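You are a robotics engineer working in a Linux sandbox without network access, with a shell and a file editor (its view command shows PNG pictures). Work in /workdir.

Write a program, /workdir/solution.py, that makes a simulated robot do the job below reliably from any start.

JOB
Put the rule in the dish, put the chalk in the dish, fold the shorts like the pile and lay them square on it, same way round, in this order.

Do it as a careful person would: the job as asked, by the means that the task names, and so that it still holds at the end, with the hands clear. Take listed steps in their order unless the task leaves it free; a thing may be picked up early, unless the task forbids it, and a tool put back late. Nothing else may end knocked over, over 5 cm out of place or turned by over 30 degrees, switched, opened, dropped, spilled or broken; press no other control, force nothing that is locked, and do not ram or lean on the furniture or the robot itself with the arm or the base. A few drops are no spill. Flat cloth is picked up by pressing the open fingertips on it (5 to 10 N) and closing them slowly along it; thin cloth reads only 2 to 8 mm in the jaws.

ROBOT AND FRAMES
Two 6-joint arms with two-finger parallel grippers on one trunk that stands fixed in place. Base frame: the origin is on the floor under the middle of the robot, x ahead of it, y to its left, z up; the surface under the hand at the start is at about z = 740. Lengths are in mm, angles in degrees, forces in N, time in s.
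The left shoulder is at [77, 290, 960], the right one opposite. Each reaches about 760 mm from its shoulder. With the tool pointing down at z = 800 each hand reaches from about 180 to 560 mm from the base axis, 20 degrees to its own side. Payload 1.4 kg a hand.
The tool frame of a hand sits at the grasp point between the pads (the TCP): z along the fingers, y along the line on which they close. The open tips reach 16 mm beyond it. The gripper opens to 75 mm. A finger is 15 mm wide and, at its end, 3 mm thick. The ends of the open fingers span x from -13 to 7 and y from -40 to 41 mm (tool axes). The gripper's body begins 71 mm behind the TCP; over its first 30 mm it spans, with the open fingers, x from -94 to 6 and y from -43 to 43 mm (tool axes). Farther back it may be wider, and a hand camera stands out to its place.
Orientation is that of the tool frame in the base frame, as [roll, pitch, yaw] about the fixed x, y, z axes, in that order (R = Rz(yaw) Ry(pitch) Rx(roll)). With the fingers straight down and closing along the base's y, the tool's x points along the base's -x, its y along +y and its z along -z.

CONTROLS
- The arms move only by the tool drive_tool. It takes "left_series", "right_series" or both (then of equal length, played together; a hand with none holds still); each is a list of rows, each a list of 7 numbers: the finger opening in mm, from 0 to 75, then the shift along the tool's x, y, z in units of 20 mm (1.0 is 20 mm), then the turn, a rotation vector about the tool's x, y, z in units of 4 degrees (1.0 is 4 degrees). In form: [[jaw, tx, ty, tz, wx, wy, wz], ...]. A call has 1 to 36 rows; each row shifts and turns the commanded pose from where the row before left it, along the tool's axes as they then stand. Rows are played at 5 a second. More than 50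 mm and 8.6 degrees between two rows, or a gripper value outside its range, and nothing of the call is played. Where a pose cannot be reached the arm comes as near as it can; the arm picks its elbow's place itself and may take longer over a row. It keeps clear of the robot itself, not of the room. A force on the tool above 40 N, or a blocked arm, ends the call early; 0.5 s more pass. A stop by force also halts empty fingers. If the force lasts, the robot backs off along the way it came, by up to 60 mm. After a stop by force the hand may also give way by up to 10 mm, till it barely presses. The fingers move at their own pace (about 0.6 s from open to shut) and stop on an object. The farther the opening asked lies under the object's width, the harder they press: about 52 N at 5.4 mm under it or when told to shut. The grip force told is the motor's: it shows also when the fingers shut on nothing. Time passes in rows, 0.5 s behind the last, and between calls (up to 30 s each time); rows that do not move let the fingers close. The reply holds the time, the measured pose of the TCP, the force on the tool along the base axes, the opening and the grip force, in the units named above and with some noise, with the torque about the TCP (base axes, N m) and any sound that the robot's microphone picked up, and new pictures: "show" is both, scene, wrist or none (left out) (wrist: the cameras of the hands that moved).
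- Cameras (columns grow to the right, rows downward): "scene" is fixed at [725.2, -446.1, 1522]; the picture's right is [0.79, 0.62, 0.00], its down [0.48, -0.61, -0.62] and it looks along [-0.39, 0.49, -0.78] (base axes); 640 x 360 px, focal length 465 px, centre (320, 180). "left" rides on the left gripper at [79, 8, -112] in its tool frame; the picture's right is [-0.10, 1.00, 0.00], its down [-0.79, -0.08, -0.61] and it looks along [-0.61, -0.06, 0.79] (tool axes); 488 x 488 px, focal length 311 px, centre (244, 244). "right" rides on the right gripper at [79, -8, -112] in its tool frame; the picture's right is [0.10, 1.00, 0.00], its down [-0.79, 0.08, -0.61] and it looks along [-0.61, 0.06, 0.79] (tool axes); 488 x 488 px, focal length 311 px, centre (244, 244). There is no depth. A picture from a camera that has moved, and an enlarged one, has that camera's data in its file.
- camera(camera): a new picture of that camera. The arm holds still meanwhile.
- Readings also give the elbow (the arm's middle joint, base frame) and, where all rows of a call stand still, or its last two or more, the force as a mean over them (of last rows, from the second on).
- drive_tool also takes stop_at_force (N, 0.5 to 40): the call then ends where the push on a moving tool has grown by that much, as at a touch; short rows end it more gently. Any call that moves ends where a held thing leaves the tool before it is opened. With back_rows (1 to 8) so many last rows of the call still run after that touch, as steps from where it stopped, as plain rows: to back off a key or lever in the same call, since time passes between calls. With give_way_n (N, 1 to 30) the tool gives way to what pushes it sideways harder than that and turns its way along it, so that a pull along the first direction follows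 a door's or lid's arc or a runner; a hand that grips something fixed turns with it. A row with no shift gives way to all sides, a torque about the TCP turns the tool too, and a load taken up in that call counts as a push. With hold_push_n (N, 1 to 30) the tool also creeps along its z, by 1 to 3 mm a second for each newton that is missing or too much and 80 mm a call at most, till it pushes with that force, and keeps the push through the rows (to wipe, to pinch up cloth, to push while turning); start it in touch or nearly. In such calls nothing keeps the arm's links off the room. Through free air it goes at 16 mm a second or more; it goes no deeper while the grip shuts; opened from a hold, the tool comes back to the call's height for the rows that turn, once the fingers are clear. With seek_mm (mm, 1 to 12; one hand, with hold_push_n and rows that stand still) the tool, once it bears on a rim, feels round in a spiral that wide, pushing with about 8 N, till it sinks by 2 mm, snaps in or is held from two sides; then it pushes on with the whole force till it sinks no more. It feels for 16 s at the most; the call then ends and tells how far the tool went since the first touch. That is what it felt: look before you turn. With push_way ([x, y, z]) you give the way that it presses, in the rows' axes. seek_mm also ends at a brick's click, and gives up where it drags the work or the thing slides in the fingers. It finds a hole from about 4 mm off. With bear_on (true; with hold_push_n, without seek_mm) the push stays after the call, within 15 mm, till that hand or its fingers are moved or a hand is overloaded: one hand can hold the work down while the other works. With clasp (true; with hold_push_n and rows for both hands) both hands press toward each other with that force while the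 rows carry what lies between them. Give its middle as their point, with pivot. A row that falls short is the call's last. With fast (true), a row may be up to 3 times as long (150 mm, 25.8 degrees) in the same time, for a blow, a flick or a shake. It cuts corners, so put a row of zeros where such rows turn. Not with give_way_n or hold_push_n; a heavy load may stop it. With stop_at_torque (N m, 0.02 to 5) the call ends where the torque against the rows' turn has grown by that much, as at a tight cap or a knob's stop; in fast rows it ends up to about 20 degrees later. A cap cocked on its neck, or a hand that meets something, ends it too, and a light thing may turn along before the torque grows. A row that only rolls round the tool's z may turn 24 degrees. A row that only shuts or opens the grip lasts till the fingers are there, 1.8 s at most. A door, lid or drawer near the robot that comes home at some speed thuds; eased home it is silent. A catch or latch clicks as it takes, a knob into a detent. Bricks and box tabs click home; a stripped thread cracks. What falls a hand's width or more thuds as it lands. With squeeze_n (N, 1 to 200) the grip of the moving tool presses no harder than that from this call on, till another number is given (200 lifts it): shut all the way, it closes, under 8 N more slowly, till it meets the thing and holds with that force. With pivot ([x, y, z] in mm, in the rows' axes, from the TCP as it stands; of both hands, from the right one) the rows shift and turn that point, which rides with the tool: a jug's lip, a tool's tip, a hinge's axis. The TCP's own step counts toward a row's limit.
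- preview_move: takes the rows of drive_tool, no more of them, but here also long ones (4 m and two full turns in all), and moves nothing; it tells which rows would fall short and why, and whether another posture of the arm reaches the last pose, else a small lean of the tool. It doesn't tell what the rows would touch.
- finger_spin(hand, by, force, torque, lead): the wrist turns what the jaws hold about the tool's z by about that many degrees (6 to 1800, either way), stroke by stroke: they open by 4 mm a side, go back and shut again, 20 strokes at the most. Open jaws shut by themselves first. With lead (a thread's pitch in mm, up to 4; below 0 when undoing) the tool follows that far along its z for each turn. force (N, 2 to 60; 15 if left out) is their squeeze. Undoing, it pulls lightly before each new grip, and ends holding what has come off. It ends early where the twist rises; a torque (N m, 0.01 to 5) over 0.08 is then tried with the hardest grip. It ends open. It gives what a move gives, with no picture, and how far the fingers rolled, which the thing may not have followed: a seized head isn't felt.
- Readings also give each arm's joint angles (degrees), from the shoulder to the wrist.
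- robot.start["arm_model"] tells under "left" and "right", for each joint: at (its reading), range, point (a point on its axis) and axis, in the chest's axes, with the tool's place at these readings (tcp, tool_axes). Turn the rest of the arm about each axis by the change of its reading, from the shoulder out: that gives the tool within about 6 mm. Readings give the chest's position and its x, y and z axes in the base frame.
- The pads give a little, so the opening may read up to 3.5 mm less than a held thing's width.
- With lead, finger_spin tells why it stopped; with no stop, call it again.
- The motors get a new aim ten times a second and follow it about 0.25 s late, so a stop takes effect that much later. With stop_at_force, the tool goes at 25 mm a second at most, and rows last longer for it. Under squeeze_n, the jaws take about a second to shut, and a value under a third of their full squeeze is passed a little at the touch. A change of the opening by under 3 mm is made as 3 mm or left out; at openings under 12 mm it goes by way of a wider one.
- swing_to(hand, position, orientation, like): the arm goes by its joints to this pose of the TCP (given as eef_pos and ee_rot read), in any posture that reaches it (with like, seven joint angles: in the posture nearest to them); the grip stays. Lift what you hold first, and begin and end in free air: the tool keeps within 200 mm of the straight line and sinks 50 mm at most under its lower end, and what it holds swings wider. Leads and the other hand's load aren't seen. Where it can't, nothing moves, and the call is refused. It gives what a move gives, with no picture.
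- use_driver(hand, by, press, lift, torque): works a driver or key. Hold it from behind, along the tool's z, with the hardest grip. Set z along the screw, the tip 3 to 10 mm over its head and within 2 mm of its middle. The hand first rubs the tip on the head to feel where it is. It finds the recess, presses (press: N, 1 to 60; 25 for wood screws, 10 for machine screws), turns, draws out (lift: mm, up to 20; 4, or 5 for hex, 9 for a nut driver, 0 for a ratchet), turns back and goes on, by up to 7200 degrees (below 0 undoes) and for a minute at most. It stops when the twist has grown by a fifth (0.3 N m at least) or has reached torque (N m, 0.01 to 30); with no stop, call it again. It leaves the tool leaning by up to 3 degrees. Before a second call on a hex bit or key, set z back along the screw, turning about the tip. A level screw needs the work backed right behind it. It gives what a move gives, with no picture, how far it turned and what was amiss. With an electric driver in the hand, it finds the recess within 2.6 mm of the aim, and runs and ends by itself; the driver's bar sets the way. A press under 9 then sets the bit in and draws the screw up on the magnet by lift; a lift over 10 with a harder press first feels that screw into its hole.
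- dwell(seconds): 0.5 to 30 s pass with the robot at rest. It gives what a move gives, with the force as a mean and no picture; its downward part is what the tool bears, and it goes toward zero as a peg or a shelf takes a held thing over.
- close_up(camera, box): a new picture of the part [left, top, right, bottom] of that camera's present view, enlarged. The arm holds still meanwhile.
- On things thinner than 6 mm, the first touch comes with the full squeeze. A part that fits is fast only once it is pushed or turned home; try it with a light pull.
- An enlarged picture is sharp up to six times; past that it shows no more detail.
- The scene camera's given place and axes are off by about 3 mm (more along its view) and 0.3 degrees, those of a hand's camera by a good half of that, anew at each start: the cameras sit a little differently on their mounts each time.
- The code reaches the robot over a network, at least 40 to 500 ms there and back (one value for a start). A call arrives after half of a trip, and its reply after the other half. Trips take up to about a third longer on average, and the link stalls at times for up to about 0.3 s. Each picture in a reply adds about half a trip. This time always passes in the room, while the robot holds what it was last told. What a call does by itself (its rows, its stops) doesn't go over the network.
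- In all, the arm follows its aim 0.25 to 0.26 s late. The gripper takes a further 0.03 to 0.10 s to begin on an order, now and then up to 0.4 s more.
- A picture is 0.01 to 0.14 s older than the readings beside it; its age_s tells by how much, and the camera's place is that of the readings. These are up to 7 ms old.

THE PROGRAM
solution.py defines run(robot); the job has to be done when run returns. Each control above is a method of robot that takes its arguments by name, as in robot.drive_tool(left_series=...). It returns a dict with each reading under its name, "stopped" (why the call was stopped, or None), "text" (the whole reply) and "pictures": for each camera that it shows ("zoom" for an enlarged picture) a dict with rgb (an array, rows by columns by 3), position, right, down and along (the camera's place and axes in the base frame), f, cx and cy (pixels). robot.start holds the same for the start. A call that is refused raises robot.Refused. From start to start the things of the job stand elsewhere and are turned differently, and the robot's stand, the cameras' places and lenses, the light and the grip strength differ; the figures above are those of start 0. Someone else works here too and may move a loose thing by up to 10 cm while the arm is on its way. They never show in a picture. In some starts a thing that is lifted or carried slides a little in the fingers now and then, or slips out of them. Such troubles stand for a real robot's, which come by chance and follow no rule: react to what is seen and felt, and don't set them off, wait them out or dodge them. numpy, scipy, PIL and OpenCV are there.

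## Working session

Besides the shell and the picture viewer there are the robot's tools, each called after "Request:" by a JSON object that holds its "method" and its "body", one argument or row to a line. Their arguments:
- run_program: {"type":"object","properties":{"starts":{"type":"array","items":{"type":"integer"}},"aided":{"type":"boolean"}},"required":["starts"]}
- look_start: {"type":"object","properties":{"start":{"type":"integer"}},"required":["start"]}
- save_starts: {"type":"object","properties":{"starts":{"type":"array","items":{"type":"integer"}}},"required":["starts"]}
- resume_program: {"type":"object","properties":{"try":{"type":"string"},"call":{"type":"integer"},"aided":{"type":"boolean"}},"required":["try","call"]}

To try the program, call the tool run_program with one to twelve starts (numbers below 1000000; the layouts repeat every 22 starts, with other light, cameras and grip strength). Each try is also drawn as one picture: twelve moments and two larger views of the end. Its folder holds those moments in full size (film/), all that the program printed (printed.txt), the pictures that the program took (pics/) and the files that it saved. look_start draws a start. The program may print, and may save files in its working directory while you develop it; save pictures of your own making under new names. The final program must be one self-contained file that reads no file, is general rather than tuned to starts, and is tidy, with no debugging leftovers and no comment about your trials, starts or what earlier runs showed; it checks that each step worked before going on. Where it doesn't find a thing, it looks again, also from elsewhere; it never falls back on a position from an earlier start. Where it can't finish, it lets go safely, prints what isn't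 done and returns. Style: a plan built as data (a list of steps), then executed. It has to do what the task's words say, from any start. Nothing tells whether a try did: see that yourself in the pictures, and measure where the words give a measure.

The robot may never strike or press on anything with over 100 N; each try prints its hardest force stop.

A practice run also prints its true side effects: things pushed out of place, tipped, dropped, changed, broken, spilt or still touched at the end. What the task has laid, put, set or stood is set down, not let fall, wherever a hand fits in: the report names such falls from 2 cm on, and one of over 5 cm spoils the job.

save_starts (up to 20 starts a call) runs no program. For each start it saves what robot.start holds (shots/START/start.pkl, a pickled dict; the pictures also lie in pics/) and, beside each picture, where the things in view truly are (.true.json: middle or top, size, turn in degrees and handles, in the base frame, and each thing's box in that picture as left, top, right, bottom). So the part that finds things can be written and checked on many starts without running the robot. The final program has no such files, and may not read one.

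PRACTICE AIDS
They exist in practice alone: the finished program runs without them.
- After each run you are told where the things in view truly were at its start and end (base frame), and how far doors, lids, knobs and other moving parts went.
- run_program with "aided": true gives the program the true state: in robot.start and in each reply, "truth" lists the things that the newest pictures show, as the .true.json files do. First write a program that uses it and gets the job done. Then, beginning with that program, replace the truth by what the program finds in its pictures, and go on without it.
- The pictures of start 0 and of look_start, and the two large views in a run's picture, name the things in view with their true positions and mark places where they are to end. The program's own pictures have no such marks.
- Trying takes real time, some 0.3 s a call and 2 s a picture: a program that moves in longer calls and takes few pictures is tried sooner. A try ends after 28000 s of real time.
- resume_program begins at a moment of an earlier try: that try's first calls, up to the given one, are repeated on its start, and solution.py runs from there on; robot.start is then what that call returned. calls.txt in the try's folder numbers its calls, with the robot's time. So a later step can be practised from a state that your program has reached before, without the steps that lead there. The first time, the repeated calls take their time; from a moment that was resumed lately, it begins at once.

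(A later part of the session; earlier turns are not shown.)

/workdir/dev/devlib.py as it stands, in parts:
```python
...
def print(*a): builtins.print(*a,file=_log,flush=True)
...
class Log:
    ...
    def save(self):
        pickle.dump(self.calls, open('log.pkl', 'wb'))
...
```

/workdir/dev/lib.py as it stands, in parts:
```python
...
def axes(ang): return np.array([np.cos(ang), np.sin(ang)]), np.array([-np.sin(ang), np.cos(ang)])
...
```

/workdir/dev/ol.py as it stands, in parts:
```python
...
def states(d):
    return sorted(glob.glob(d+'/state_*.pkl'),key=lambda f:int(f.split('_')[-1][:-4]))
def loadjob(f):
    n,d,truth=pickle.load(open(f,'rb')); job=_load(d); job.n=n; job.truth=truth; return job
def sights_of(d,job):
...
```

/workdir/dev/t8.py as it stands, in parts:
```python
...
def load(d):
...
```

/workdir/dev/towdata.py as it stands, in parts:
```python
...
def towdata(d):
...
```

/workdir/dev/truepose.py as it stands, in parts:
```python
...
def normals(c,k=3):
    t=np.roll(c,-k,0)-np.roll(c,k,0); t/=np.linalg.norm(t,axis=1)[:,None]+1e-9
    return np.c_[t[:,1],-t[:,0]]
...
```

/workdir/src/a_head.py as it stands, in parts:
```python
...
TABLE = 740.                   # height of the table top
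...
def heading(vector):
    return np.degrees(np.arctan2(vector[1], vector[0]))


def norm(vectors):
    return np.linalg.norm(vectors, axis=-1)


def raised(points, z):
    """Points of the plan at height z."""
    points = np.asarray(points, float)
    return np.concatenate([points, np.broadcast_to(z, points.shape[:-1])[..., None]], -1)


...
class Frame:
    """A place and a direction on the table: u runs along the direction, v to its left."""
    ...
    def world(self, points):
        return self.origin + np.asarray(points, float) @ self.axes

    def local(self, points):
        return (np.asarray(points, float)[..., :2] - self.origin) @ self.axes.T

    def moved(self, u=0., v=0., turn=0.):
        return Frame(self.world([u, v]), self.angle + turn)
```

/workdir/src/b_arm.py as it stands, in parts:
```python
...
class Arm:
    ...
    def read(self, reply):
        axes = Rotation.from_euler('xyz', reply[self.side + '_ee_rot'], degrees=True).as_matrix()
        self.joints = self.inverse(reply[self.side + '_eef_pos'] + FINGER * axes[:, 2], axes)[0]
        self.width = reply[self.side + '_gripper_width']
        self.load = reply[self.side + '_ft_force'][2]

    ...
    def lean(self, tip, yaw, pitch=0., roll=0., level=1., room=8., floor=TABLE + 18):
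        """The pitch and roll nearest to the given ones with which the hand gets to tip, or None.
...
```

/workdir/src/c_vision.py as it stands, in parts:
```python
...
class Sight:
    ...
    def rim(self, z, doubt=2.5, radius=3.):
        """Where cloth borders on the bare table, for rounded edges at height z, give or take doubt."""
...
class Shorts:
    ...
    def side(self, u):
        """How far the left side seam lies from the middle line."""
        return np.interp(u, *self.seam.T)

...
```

View /workdir/view/s.png

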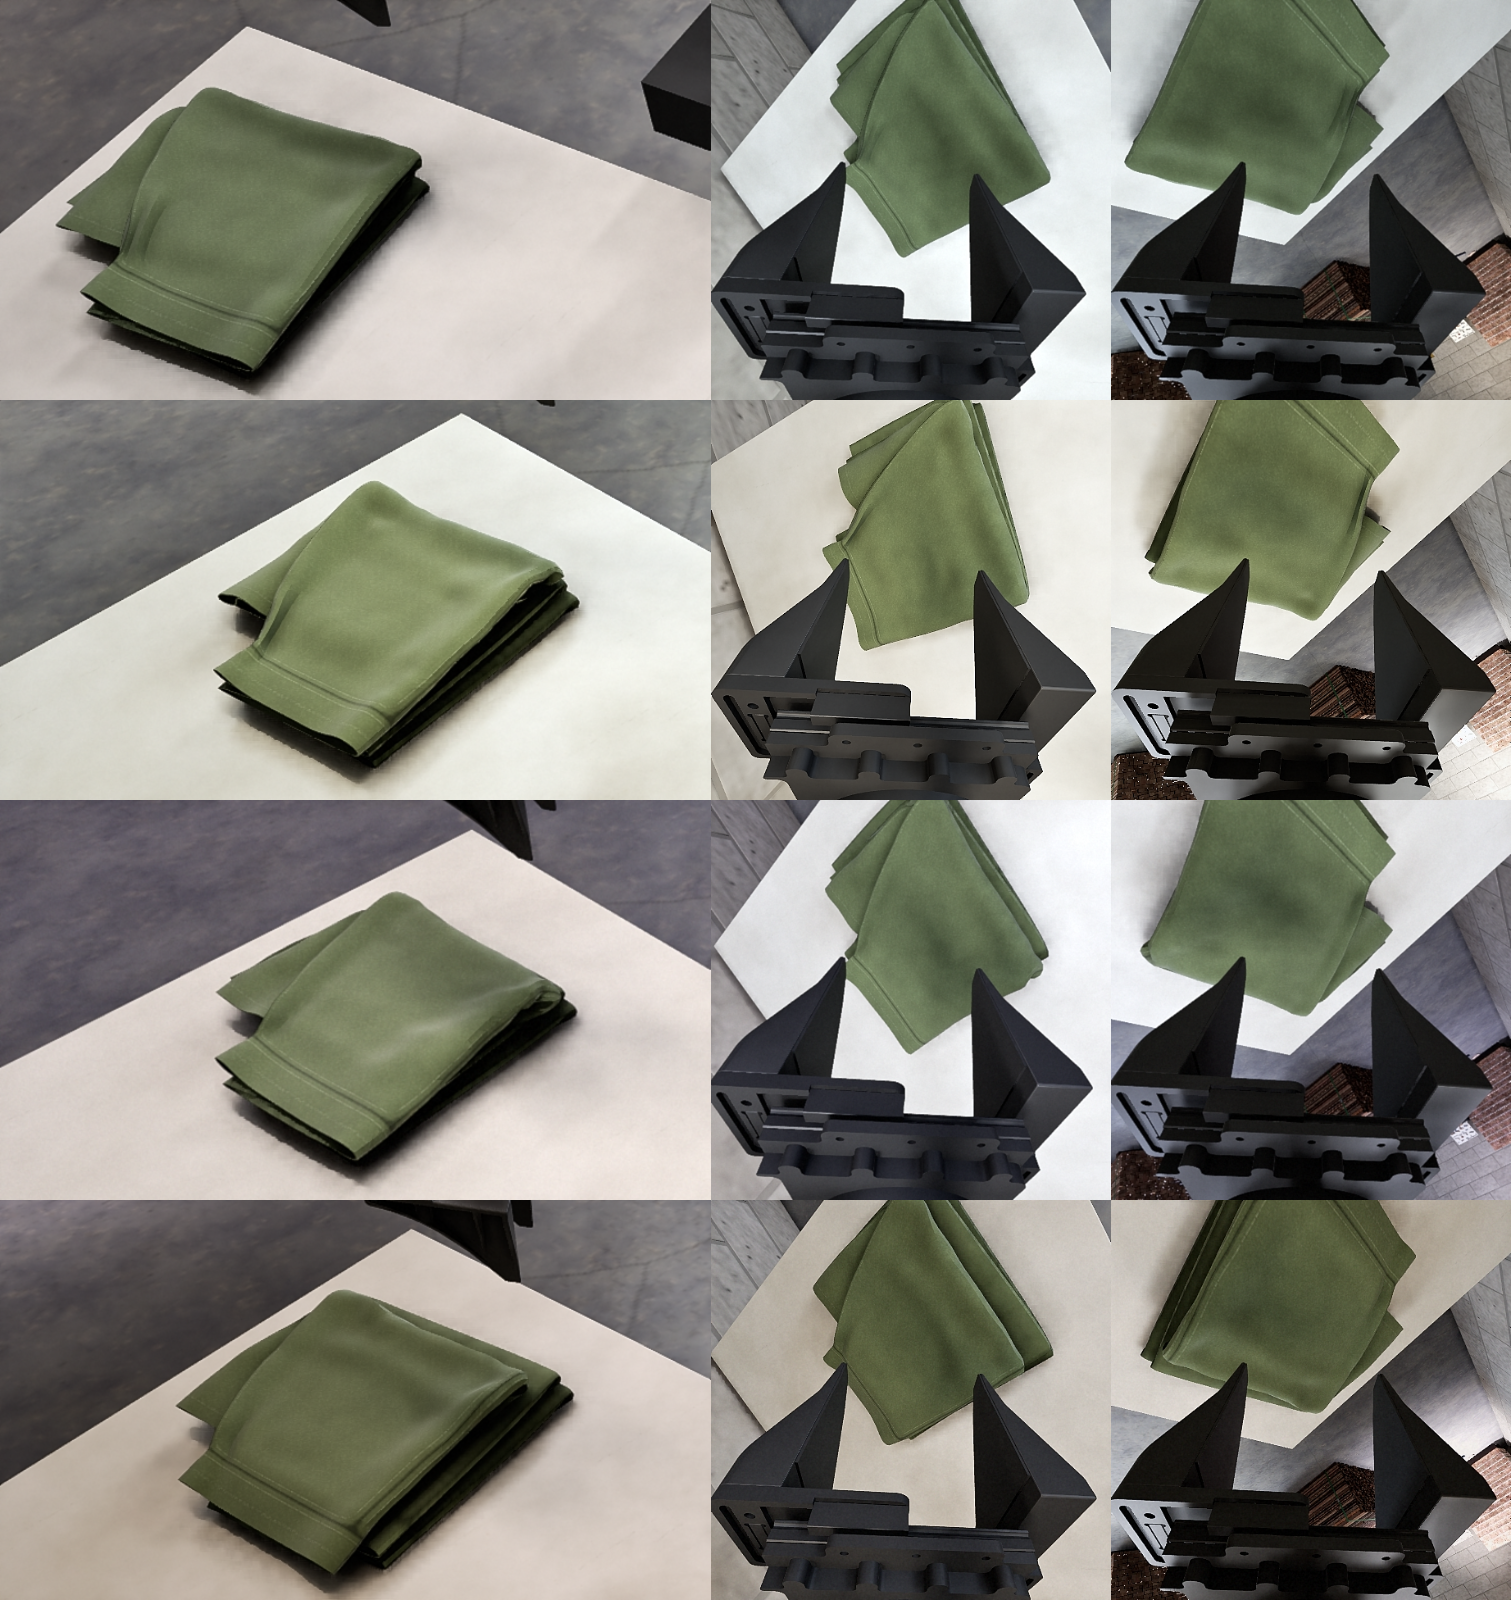

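```bash
cd /workdir; cat > dev/towfit.py <<'E'
import sys
A=sys.argv[1:]; sys.argv=sys.argv[:1]
exec(open('/workdir/dev/towdata.py').read())
R=[]
for d in A:
    r=towdata(d)
    if not r: continue
    pile,out=r; print(d,pile)
    for a,b in zip(out,out[1:]):
        g0,g1=pile.local(a[1]),pile.local(b[1]); n0,n1=pile.local(a[2][4]),pile.local(b[2][4])
        t0,t1=heading(n0-g0),heading(n1-g1); f=Frame(g0,(t0+t1)/2); m=f.local(g1)
        mn=f.local(n1)-f.local(n0)
        if norm(m)>15:
            R.append([*(g0+g1)/2,(t0+t1)/2,-m[0],-m[1],t1-t0,norm(n1-g1),b[1][2]-740]); print('   ',np.array(R[-1]),'res %.1f'%((t1-t0)-np.degrees(-m[1]/185)))
R=np.array(R); np.save('/tmp/R.npy',R)
for lo,hi in ((100,400),(0,100),(-60,0),(-120,-60),(-170,-120),(-300,-170)):
    m=(R[:,1]>lo)&(R[:,1]<=hi); X=R[m][:,3:5]; c=np.linalg.lstsq(X,np.radians(R[m,5]),rcond=None)[0]
    print(lo,hi,m.sum(),'L %.0f'%(1/c[1]),'bias deg %.1f'%np.degrees(np.arctan(c[0]/c[1])),'rms %.2f'%np.degrees(np.std(X@c-np.radians(R[m,5]))))
E
python3 dev/towfit.py runs/036_start{6,5,10,19,20,12}
```

```text
runs/036_start6 F(598.3 -584.2 -5.0)
    [-167.7  252.8   47.4   30.1   37.2    8.6  356.4   24.7] res -2.9
    [-153.2  194.2   58.1   48.    55.5   12.8  356.4   26.7] res -4.4
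    [-132.1  130.1   69.3   47.1   39.6    9.6  357.3   33.2] res -2.7
    [-112.5   75.1   77.8   46.8   29.4    7.3  354.2   44.1] res -1.8
    [-93.2  19.8  84.5  56.5  25.3   6.2 354.4  49.8] res -1.6
    [-77.8 -38.6  88.5  57.8  12.4   1.8 355.9  53.8] res -2.1
    [-76.7 -92.3  86.9  49.8  -5.9  -5.1 354.8  46.2] res -3.2
    [ -90.1 -142.5   80.4   53.4   -9.5   -7.9  353.2   51.2] res -4.9
    [-123.1 -183.4   70.3   45.2  -34.6  -12.3  355.9   43.2] res -1.6
    [-175.6 -201.3   58.    34.3  -46.   -12.3  356.7   43.8] res 2.0
    [-224.5 -213.    49.8   40.4  -18.9   -4.2  354.7   43.4] res 1.6
    [-264.8 -206.9   43.3    8.1  -49.9   -8.7  353.4   44.4] res 6.7
    [-300.3 -199.2   40.1   33.4   -8.2    2.3  353.5   49.2] res 4.8
runs/036_start5 F(610.6 -636.7 8.0)
    [-86.8 349.5  40.3  34.4  37.8   9.  342.9  23.7] res -2.7
    [-86.3 299.7  48.8  34.7  34.    8.  345.9  24.1] res -2.6
    [-79.3 253.1  56.9  31.2  33.9   8.3 348.4  23.1] res -2.2
    [-65.1 199.2  65.7  50.6  41.4   9.3 347.7  23.4] res -3.5
    [-48.5 138.5  73.7  51.4  32.1   6.6 349.4  28.9] res -3.4
    [-37.7  80.2  77.9  55.8  17.4   1.8 346.4  45.2] res -3.5
    [-38.6  26.2  77.3  50.3   4.   -3.  340.3  55.2] res -4.2
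    [-49.7 -21.9  73.7  48.7  -1.5  -4.2 342.9  54.1] res -3.8
    [-68.7 -65.2  68.1  46.   -6.2  -7.  345.1  47.7] res -5.0
    [ -97.1 -105.1   60.3   51.    -9.9   -8.7  344.    48.2] res -5.6
    [-134.5 -139.9   51.8   49.2  -13.6   -8.4  345.4   47.1] res -4.2
    [-175.4 -171.    45.7   51.2   -6.9   -3.6  344.2   53.9] res -1.5
    [-218.8 -190.9   40.    40.5  -23.6   -7.8  348.1   45.6] res -0.5
runs/036_start10 F(637.6 -603.7 8.0)
    [-123.3  318.    38.5   33.6   38.4    9.3  356.1   24.5] res -2.6
    [-120.8  269.2   47.7   29.5   37.     9.   356.8   26.1] res -2.4
    [-107.3  213.9   58.2   44.2   50.3   12.1  359.2   23.4] res -3.4
    [-85.8 152.5  69.3  46.6  42.8  10.  357.2  28.1] res -3.2
    [-64.6  96.1  77.6  48.9  30.    6.6 354.2  43.2] res -2.7
    [-54.8  44.3  80.9  48.5   8.5  -0.1 347.8  54.3] res -2.7
    [-57.5  -9.1  79.8  57.7   4.3  -2.1 354.1  56.6] res -3.4
    [-68.6 -64.9  76.5  56.4  -3.1  -4.5 353.6  52.4] res -3.5
    [ -89.4 -116.4   70.7   54.6   -7.8   -7.1  354.3   61.2] res -4.7
    [-123.  -154.2   62.1   43.2  -24.7  -10.   358.    49. ] res -2.4
    [-170.8 -180.6   52.7   53.2  -26.8   -8.9  358.4   52.5] res -0.6
    [-220.9 -194.3   44.2   34.4  -31.5   -8.   359.    51.9] res 1.8
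runs/036_start19 F(525.4 -639.7 2.0)
    [-52.3 350.   40.4  37.7  30.2   8.2 344.1  20.5] res -1.2
    [-56.9 301.7  48.8  36.9  32.3   8.6 346.   24.3] res -1.4
    [-55.1 254.6  56.8  35.9  27.7   7.4 348.3  24.7] res -1.2
    [-49.1 198.6  65.   57.   36.1   9.2 349.1  24. ] res -2.0
    [-41.5 137.8  72.5  50.1  22.4   5.8 347.9  31.2] res -1.2
    [-35.1  84.4  77.7  49.7  17.6   4.5 345.   45.4] res -0.9
    [-31.8  30.5  81.1  54.8   8.5   2.3 342.8  56.5] res -0.4
    [-37.6 -22.8  81.1  52.3  -3.3  -2.2 346.   51. ] res -1.2
    [-52.7 -75.2  76.4  56.6  -5.7  -7.1 344.9  58.7] res -5.4
    [ -77.2 -122.3   68.2   48.7  -13.    -9.4  344.4   59.8] res -5.3
    [-118.4 -156.3   58.8   50.7  -30.3   -9.4  345.8   55.5] res -0.0
    [-170.4 -177.6   49.8   44.8  -29.9   -8.6  348.1   49.6] res 0.7
    [-210.9 -194.1   44.3   33.6   -7.5   -2.3  347.6   55.4] res 0.1
    [-238.9 -191.6   39.4    6.1  -34.9   -7.6  350.1   52.6] res 3.2
runs/036_start20 F(542.4 -634.7 2.0)
    [-62.  329.5  40.5  36.   27.6   6.8 349.3  17.7] res -1.7
    [-66.7 285.   47.4  33.   30.3   7.  349.2  23.1] res -2.4
    [-65.  231.   55.7  50.4  38.4   9.6 351.3  23.4] res -2.3
    [-59.9 170.5  64.1  49.   31.4   7.1 350.2  24.9] res -2.7
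    [-53.6 116.4  70.1  45.3  22.6   5.  347.8  35.1] res -2.0
    [-49.1  63.2  74.8  53.4  17.7   4.4 343.6  49.2] res -1.0
    [-50.9   7.4  77.6  55.6   5.2   1.1 347.   47.5] res -0.5
    [-58.4 -40.9  76.9  42.    1.5  -2.4 347.4  51.8] res -2.9
    [-69.7 -85.   72.6  49.2   0.1  -6.2 346.7  59.1] res -6.2
    [ -95.7 -123.2   64.3   42.5  -21.   -10.5  349.1   51.4] res -4.0
    [-136.9 -151.1   54.9   47.8  -21.7   -8.3  352.5   52.6] res -1.6
    [-182.2 -176.5   48.6   48.1  -18.    -4.2  352.9   56.6] res 1.3
    [-217.2 -197.    45.4   29.3   -5.8   -2.2  352.9   56.3] res -0.4
    [-238.5 -204.1   42.6   11.5  -14.    -3.4  356.    56.1] res 0.9
runs/036_start12 F(606.2 -710.2 -18.0)
    [-243.8  365.5   57.7   38.8   40.8   10.6  343.    21.3] res -2.0
    [-222.5  312.6   68.7   37.2   45.3   11.5  340.6   26.5] res -2.5
    [-195.   264.6   77.7   38.2   35.3    6.5  340.9   24.3] res -4.4
    [-167.9  221.7   83.7   37.7   32.1    5.4  340.1   24.3] res -4.5
    [-135.8  172.2   88.6   57.    37.9    4.3  337.9   23.2] res -7.4
    [-103.7  117.6   93.6   53.    24.5    5.8  331.7   39.2] res -1.8
    [-81.4  66.   97.5  53.4   9.7   1.8 328.   56. ] res -1.2
    [-68.   16.5  97.3  48.2   4.3  -2.  319.2  62.9] res -3.4
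    [-59.8 -32.9  94.3  51.9   2.   -4.  325.6  67.3] res -4.6
    [-64.3 -80.6  87.9  44.2 -13.2  -8.8 332.3  58.7] res -4.7
    [ -85.2 -127.7   78.2   55.1  -16.1  -10.7  333.1   61.7] res -5.7
    [-126.3 -161.3   66.1   37.5  -43.6  -13.5  336.2   54.3] res 0.0
    [-174.8 -187.    57.2   52.1  -16.5   -4.3  338.7   52.2] res 0.9
100 400 28 L 223 bias deg -4.7 rms 1.11
0 100 12 L 183 bias deg -7.1 rms 1.27
-60 0 6 L 162 bias deg -9.5 rms 1.19
-120 -60 8 L 167 bias deg -14.5 rms 1.07
-170 -120 9 L 315 bias deg -34.0 rms 1.21
-300 -170 16 L 257 bias deg -7.6 rms 1.80
```

```bash
cd /workdir; cat > dev/p1.py <<'E'
exec(open('/workdir/dev/ol.py').read())
Ls=pickle.load(open('/workdir/dev/layouts.pkl','rb'))
for k in sorted(Ls):
    a,b=Ls[k]['pile1'],Ls[k]['pile0']; f=Frame(a[:2],a[2]+90); print(k,f.local(b[:2]),b[2]-a[2],end='; ')
print()
import re
T=[]
for d in ['runs/036_start%d'%s for s in (6,5,10,19,20,12)]:
    txt=open(d+'/my.txt').read(); a,b=[int(re.search(r'checkpoint %s call (\d+)'%n,txt).group(1)) for n in('locate_halved','measure_pile')]
    job=loadjob(states(d)[6]); L,S=sights_of(d,job); p=job.truth['pile1']; f=Frame(p['centre'][:2],p['yaw']+90).moved(139,158.5)
    im=np.full((800,760,3),255,np.uint8); px=lambda P:np.c_[60-P[:,1]*2,60-P[:,0]*2].astype(int)
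    cv2.polylines(im,[px(np.array([[0,0],[-278,0],[-278,-317],[0,-317]]))],True,(0,0,0))
    p0=job.truth['pile0']; f0=Frame(p0['centre'][:2],p0['yaw']+90).moved(139,158.5)
    cv2.polylines(im,[px(f.local(f0.world(np.array([[0,0],[-278,0],[-278,-317],[0,-317]]))))],True,(190,190,190))
    print(d)
    for c,i in zip([(255,0,0),(0,180,0),(0,0,255),(255,0,255),(0,200,200),(200,150,0),(90,90,90)],[i for i in S if a<i<b]):
        r=S[i].rim(766); P=f.local(r.points); N=r.normals@f.axes.T
        for q in px(P): cv2.circle(im,tuple(map(int,q)),1,c,-1)
        s=''
        for nm,m,ax in (('spine',(N[:,1]>.9)&(abs(P[:,1])<30)&(P[:,0]>-240)&(P[:,0]<-10),1),('waist',(N[:,0]>.9)&(abs(P[:,0])<30)&(P[:,1]>-185)&(P[:,1]<-10),0),('crease',(N[:,0]<-.9)&(abs(P[:,0]+278)<40)&(P[:,1]>-260)&(P[:,1]<-40),0)):
            if m.sum()>8:
                c1=np.polyfit(P[m,1-ax],P[m,ax],1); s+=' | %s n%d slope %.2f at %.1f ang %.1f'%(nm,m.sum(),r.slopes[m].mean(),np.polyval(c1,-110),np.degrees(c1[0])*(1 if ax else -1))
        print('  ',i,f.local(S[i].place).round(),round(S[i].place[2]),s)
    T.append(cv2.resize(im,(532,560),interpolation=cv2.INTER_AREA))
cv2.imwrite('view/s.png',np.vstack([np.hstack(T[:3]),np.hstack(T[3:])])[...,::-1])
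E
python3 dev/p1.py
```

```text
0 [-19.    1.3] -2.0; 1 [-21.3   3.5] -2.0; 2 [-17.9   2.2] -3.0; 3 [-18.9   2. ] -3.0; 4 [-19.5   5.3] -3.0; 5 [-17.8   2.5] -2.0; 6 [-19.5   5.3] -3.0; 7 [-19.1  -1. ] -3.0; 8 [-19.   -2.7] -2.0; 9 [-17.9   1.9] -2.0; 10 [-17.8   2.5] -3.0; 11 [-17.9   2.2] -3.0; 12 [-12.6  12.7] -2.0; 13 [-20.   -1.3] -2.0; 14 [-19.5   4.3] -3.0; 15 [-20.   -2.7] -2.0; 16 [-18.7   6.1] -3.0; 17 [-21.2   2.9] -3.0; 18 [-17.8   5.9] -3.0; 19 [-19.1  -2.3] -3.0; 20 [-19.1  -2.3] -3.0; 21 [-17.9   1.6] -3.0; 
runs/036_start6
   171 [-310. -167.] 1136  | spine n42 slope 0.44 at -5.8 ang -0.5 | waist n22 slope 0.82 at -4.4 ang -0.3 | crease n68 slope -0.08 at -275.1 ang -3.2
   173 [-298. -133.] 1141  | spine n43 slope 0.35 at -6.4 ang -1.1 | waist n27 slope 0.78 at -4.3 ang -0.9 | crease n71 slope -0.05 at -275.6 ang -3.5
   175 [-180.  -38.] 1140  | spine n53 slope 0.10 at -3.0 ang -2.3 | waist n33 slope 0.48 at -2.0 ang -1.1 | crease n57 slope 0.24 at -270.2 ang -2.8
   177 [-170.  -96.] 1034  | spine n71 slope 0.34 at -5.8 ang -1.8 | waist n67 slope 0.62 at -3.3 ang -1.4 | crease n44 slope 0.37 at -269.2 ang -1.1
   179 [-159.  -88.] 1096  | spine n55 slope 0.25 at -3.8 ang -1.6 | waist n54 slope 0.48 at -0.3 ang -0.8
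   181 [-123.  -87.] 1112  | spine n60 slope 0.24 at -3.1 ang -1.5 | waist n58 slope 0.36 at -1.0 ang -1.2
runs/036_start5
   179 [-342.  -41.] 1138  | spine n43 slope 0.11 at -8.6 ang -2.1 | waist n16 slope 0.89 at -8.7 ang -0.7 | crease n52 slope -0.18 at -278.1 ang -3.4
   181 [-286.  -89.] 1146  | spine n39 slope 0.22 at -9.7 ang -1.8 | waist n30 slope 0.73 at -8.6 ang -1.1 | crease n57 slope -0.03 at -276.1 ang -3.4
   183 [-200.  -52.] 1142  | spine n46 slope 0.12 at -10.1 ang -2.0 | waist n24 slope 0.51 at -7.0 ang -1.3 | crease n62 slope 0.18 at -272.9 ang -3.1
   185 [-224.  -41.] 1098  | spine n58 slope 0.11 at -9.6 ang -2.5 | waist n44 slope 0.65 at -7.4 ang -1.2 | crease n33 slope 0.14 at -273.2 ang -2.4
   187 [-206.  -64.] 1082  | spine n71 slope 0.18 at -10.1 ang -2.1 | waist n47 slope 0.63 at -7.7 ang -1.5
   189 [-195.  -76.] 1090  | spine n77 slope 0.21 at -10.5 ang -2.1 | waist n50 slope 0.58 at -8.8 ang -1.5
runs/036_start10
   152 [-338. -101.] 1153  | spine n42 slope 0.26 at -6.3 ang -1.2 | waist n14 slope 0.83 at -12.8 ang -0.7 | crease n59 slope -0.14 at -282.6 ang -2.9
   154 [-298.  -93.] 1144  | spine n36 slope 0.23 at -8.1 ang -1.1 | waist n23 slope 0.75 at -12.6 ang -0.8 | crease n59 slope -0.04 at -281.2 ang -3.2
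   156 [-212.  -56.] 1140  | spine n43 slope 0.14 at -6.9 ang -1.6 | waist n25 slope 0.53 at -12.0 ang -1.1 | crease n63 slope 0.17 at -278.1 ang -2.8
   158 [-228.  -72.] 1023  | spine n64 slope 0.26 at -8.8 ang -1.9 | waist n59 slope 0.84 at -9.7 ang -0.4 | crease n30 slope 0.18 at -275.6 ang -1.7
   160 [-212.  -62.] 1073  | spine n71 slope 0.19 at -5.7 ang -1.5 | waist n49 slope 0.66 at -8.2 ang -0.7
   162 [-203.  -72.] 1088  | spine n75 slope 0.21 at -6.0 ang -1.6 | waist n52 slope 0.59 at -13.5 ang -1.0
runs/036_start19
   172 [-243.  -47.] 1136  | spine n54 slope 0.13 at -3.0 ang -2.1 | waist n36 slope 0.65 at -1.7 ang -0.8 | crease n36 slope 0.07 at -272.9 ang -3.3
   174 [-305. -104.] 1133  | spine n41 slope 0.28 at -3.5 ang -1.5 | waist n28 slope 0.82 at -2.4 ang -0.6 | crease n52 slope -0.08 at -275.5 ang -3.2
   176 [-167.  -33.] 1141  | spine n42 slope 0.08 at -3.4 ang -2.4 | waist n27 slope 0.44 at -3.0 ang -1.5 | crease n46 slope 0.27 at -273.2 ang -2.7
   178 [-203.  -89.] 1096  | spine n63 slope 0.26 at -4.7 ang -1.8 | waist n41 slope 0.61 at -1.6 ang -0.9 | crease n29 slope 0.20 at -271.2 ang -1.8
   180 [-161.  -68.] 1093  | spine n76 slope 0.19 at -5.2 ang -2.2 | waist n50 slope 0.49 at -0.6 ang -1.3
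   182 [-154.  -80.] 1103  | spine n75 slope 0.22 at -4.4 ang -2.0 | waist n52 slope 0.45 at -3.8 ang -1.4
runs/036_start20
   177 [-254.  -59.] 1140  | spine n46 slope 0.15 at -7.0 ang -1.9 | waist n35 slope 0.64 at -14.1 ang -1.0 | crease n42 slope 0.07 at -283.4 ang -3.3
   179 [-309. -119.] 1139  | spine n37 slope 0.31 at -7.9 ang -1.3 | waist n29 slope 0.79 at -15.4 ang -1.1 | crease n55 slope -0.06 at -286.0 ang -3.3
   181 [-139.  -35.] 1144  | spine n46 slope 0.08 at -6.6 ang -1.9 | waist n25 slope 0.34 at -12.9 ang -1.2 | crease n59 slope 0.37 at -281.0 ang -1.8
   183 [-188.  -62.] 1112  | spine n59 slope 0.16 at -7.9 ang -2.1 | waist n40 slope 0.50 at -14.5 ang -1.5 | crease n33 slope 0.27 at -281.6 ang -1.4
   185 [-168.  -76.] 1100  | spine n66 slope 0.21 at -8.1 ang -1.7 | waist n47 slope 0.47 at -13.1 ang -1.3
   187 [-161.  -90.] 1106  | spine n70 slope 0.24 at -7.9 ang -1.9 | waist n51 slope 0.43 at -16.1 ang -1.6
runs/036_start12
   179 [-263. -126.] 1154  | spine n49 slope 0.32 at -3.1 ang 0.2 | waist n32 slope 0.64 at -15.9 ang 1.7 | crease n63 slope 0.04 at -277.9 ang -1.4
   181 [-322. -169.] 1130  | spine n47 slope 0.45 at -4.5 ang 0.3 | waist n26 slope 0.84 at -14.3 ang 0.5 | crease n69 slope -0.11 at -279.5 ang -2.0
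   183 [-186.  -32.] 1140  | spine n52 slope 0.08 at -5.3 ang -0.9 | waist n35 slope 0.46 at -14.1 ang 0.2 | crease n63 slope 0.24 at -276.5 ang -2.0
   185 [-237. -106.] 1092  | spine n55 slope 0.33 at -0.5 ang -0.6 | waist n55 slope 0.68 at -12.7 ang 0.4 | crease n51 slope 0.11 at -273.7 ang -1.9
   187 [-168.  -65.] 1100  | spine n64 slope 0.17 at -7.4 ang -1.3 | waist n52 slope 0.49 at -5.8 ang -0.2
   189 [-196. -107.] 1084  | spine n71 slope 0.33 at -2.9 ang 0.1 | waist n58 slope 0.58 at -10.6 ang 0.6 | crease n25 slope 0.23 at -269.9 ang 0.1
```

View /workdir/view/s.png

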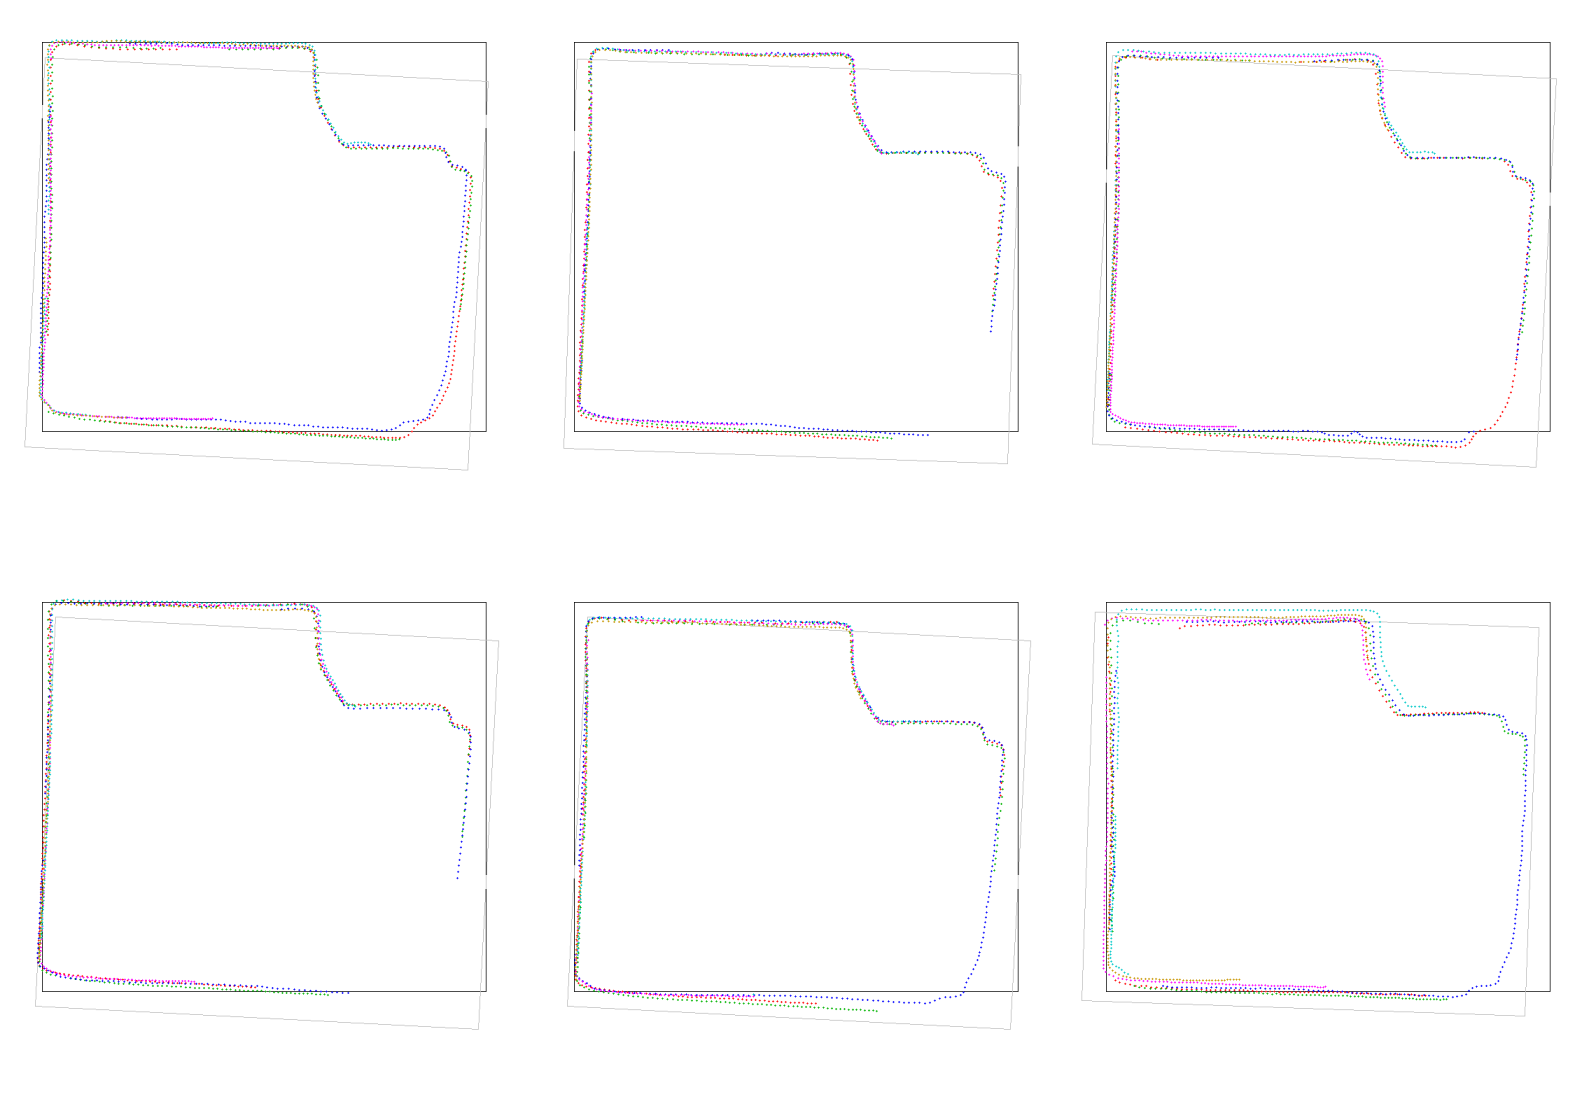

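```bash
cd /workdir; python3 - <<'E'
exec(open('/workdir/dev/ol.py').read())
job=loadjob(states('runs/036_start18')[0]); sh=job.shorts; arm=job.hands.arms['right']; f=job.frame
print(np.degrees(arm.limits), arm.error[:6])
for along in (217,193,169):
  for dy in (0,10,20):
    for floor in (28,18):
      for back in range(0,100,4):
        tip=raised(f.world([along-back,sh.side(along)-16]),TABLE+18)
        l=arm.lean(tip,f.angle+dy,30,-2,level=30.,floor=TABLE+floor)
        if l and abs(l[1]+2)<=2: print(along,dy,floor,'back',back,'reach',round(norm(tip[:2]-arm.base)),l); break
E
```

```text
[[-148.  173.]
 [ -88.  118.]
 [   2.  175.]
 [ -88.   88.]
 [   2.  178.]
 [-118.  118.]] [11.2  0.6  0.1 -0.  -0.  -0. ]
217 0 18 back 96 reach 668 (np.float64(52.0), np.float64(0.0))
217 10 28 back 88 reach 674 (np.float64(48.0), np.float64(0.0))
217 10 18 back 68 reach 689 (np.float64(52.0), np.float64(0.0))
217 20 28 back 72 reach 686 (np.float64(48.0), np.float64(-2.0))
217 20 18 back 52 reach 702 (np.float64(52.0), np.float64(0.0))
193 0 18 back 88 reach 664 (np.float64(52.0), np.float64(0.0))
193 10 28 back 76 reach 673 (np.float64(48.0), np.float64(0.0))
193 10 18 back 60 reach 685 (np.float64(52.0), np.float64(0.0))
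193 20 28 back 60 reach 685 (np.float64(48.0), np.float64(0.0))
193 20 18 back 40 reach 700 (np.float64(52.0), np.float64(0.0))
169 0 18 back 84 reach 657 (np.float64(52.0), np.float64(0.0))
169 10 28 back 68 reach 669 (np.float64(48.0), np.float64(0.0))
169 10 18 back 48 reach 683 (np.float64(52.0), np.float64(0.0))
169 20 28 back 48 reach 683 (np.float64(48.0), np.float64(0.0))
169 20 18 back 28 reach 699 (np.float64(52.0), np.float64(0.0))
```

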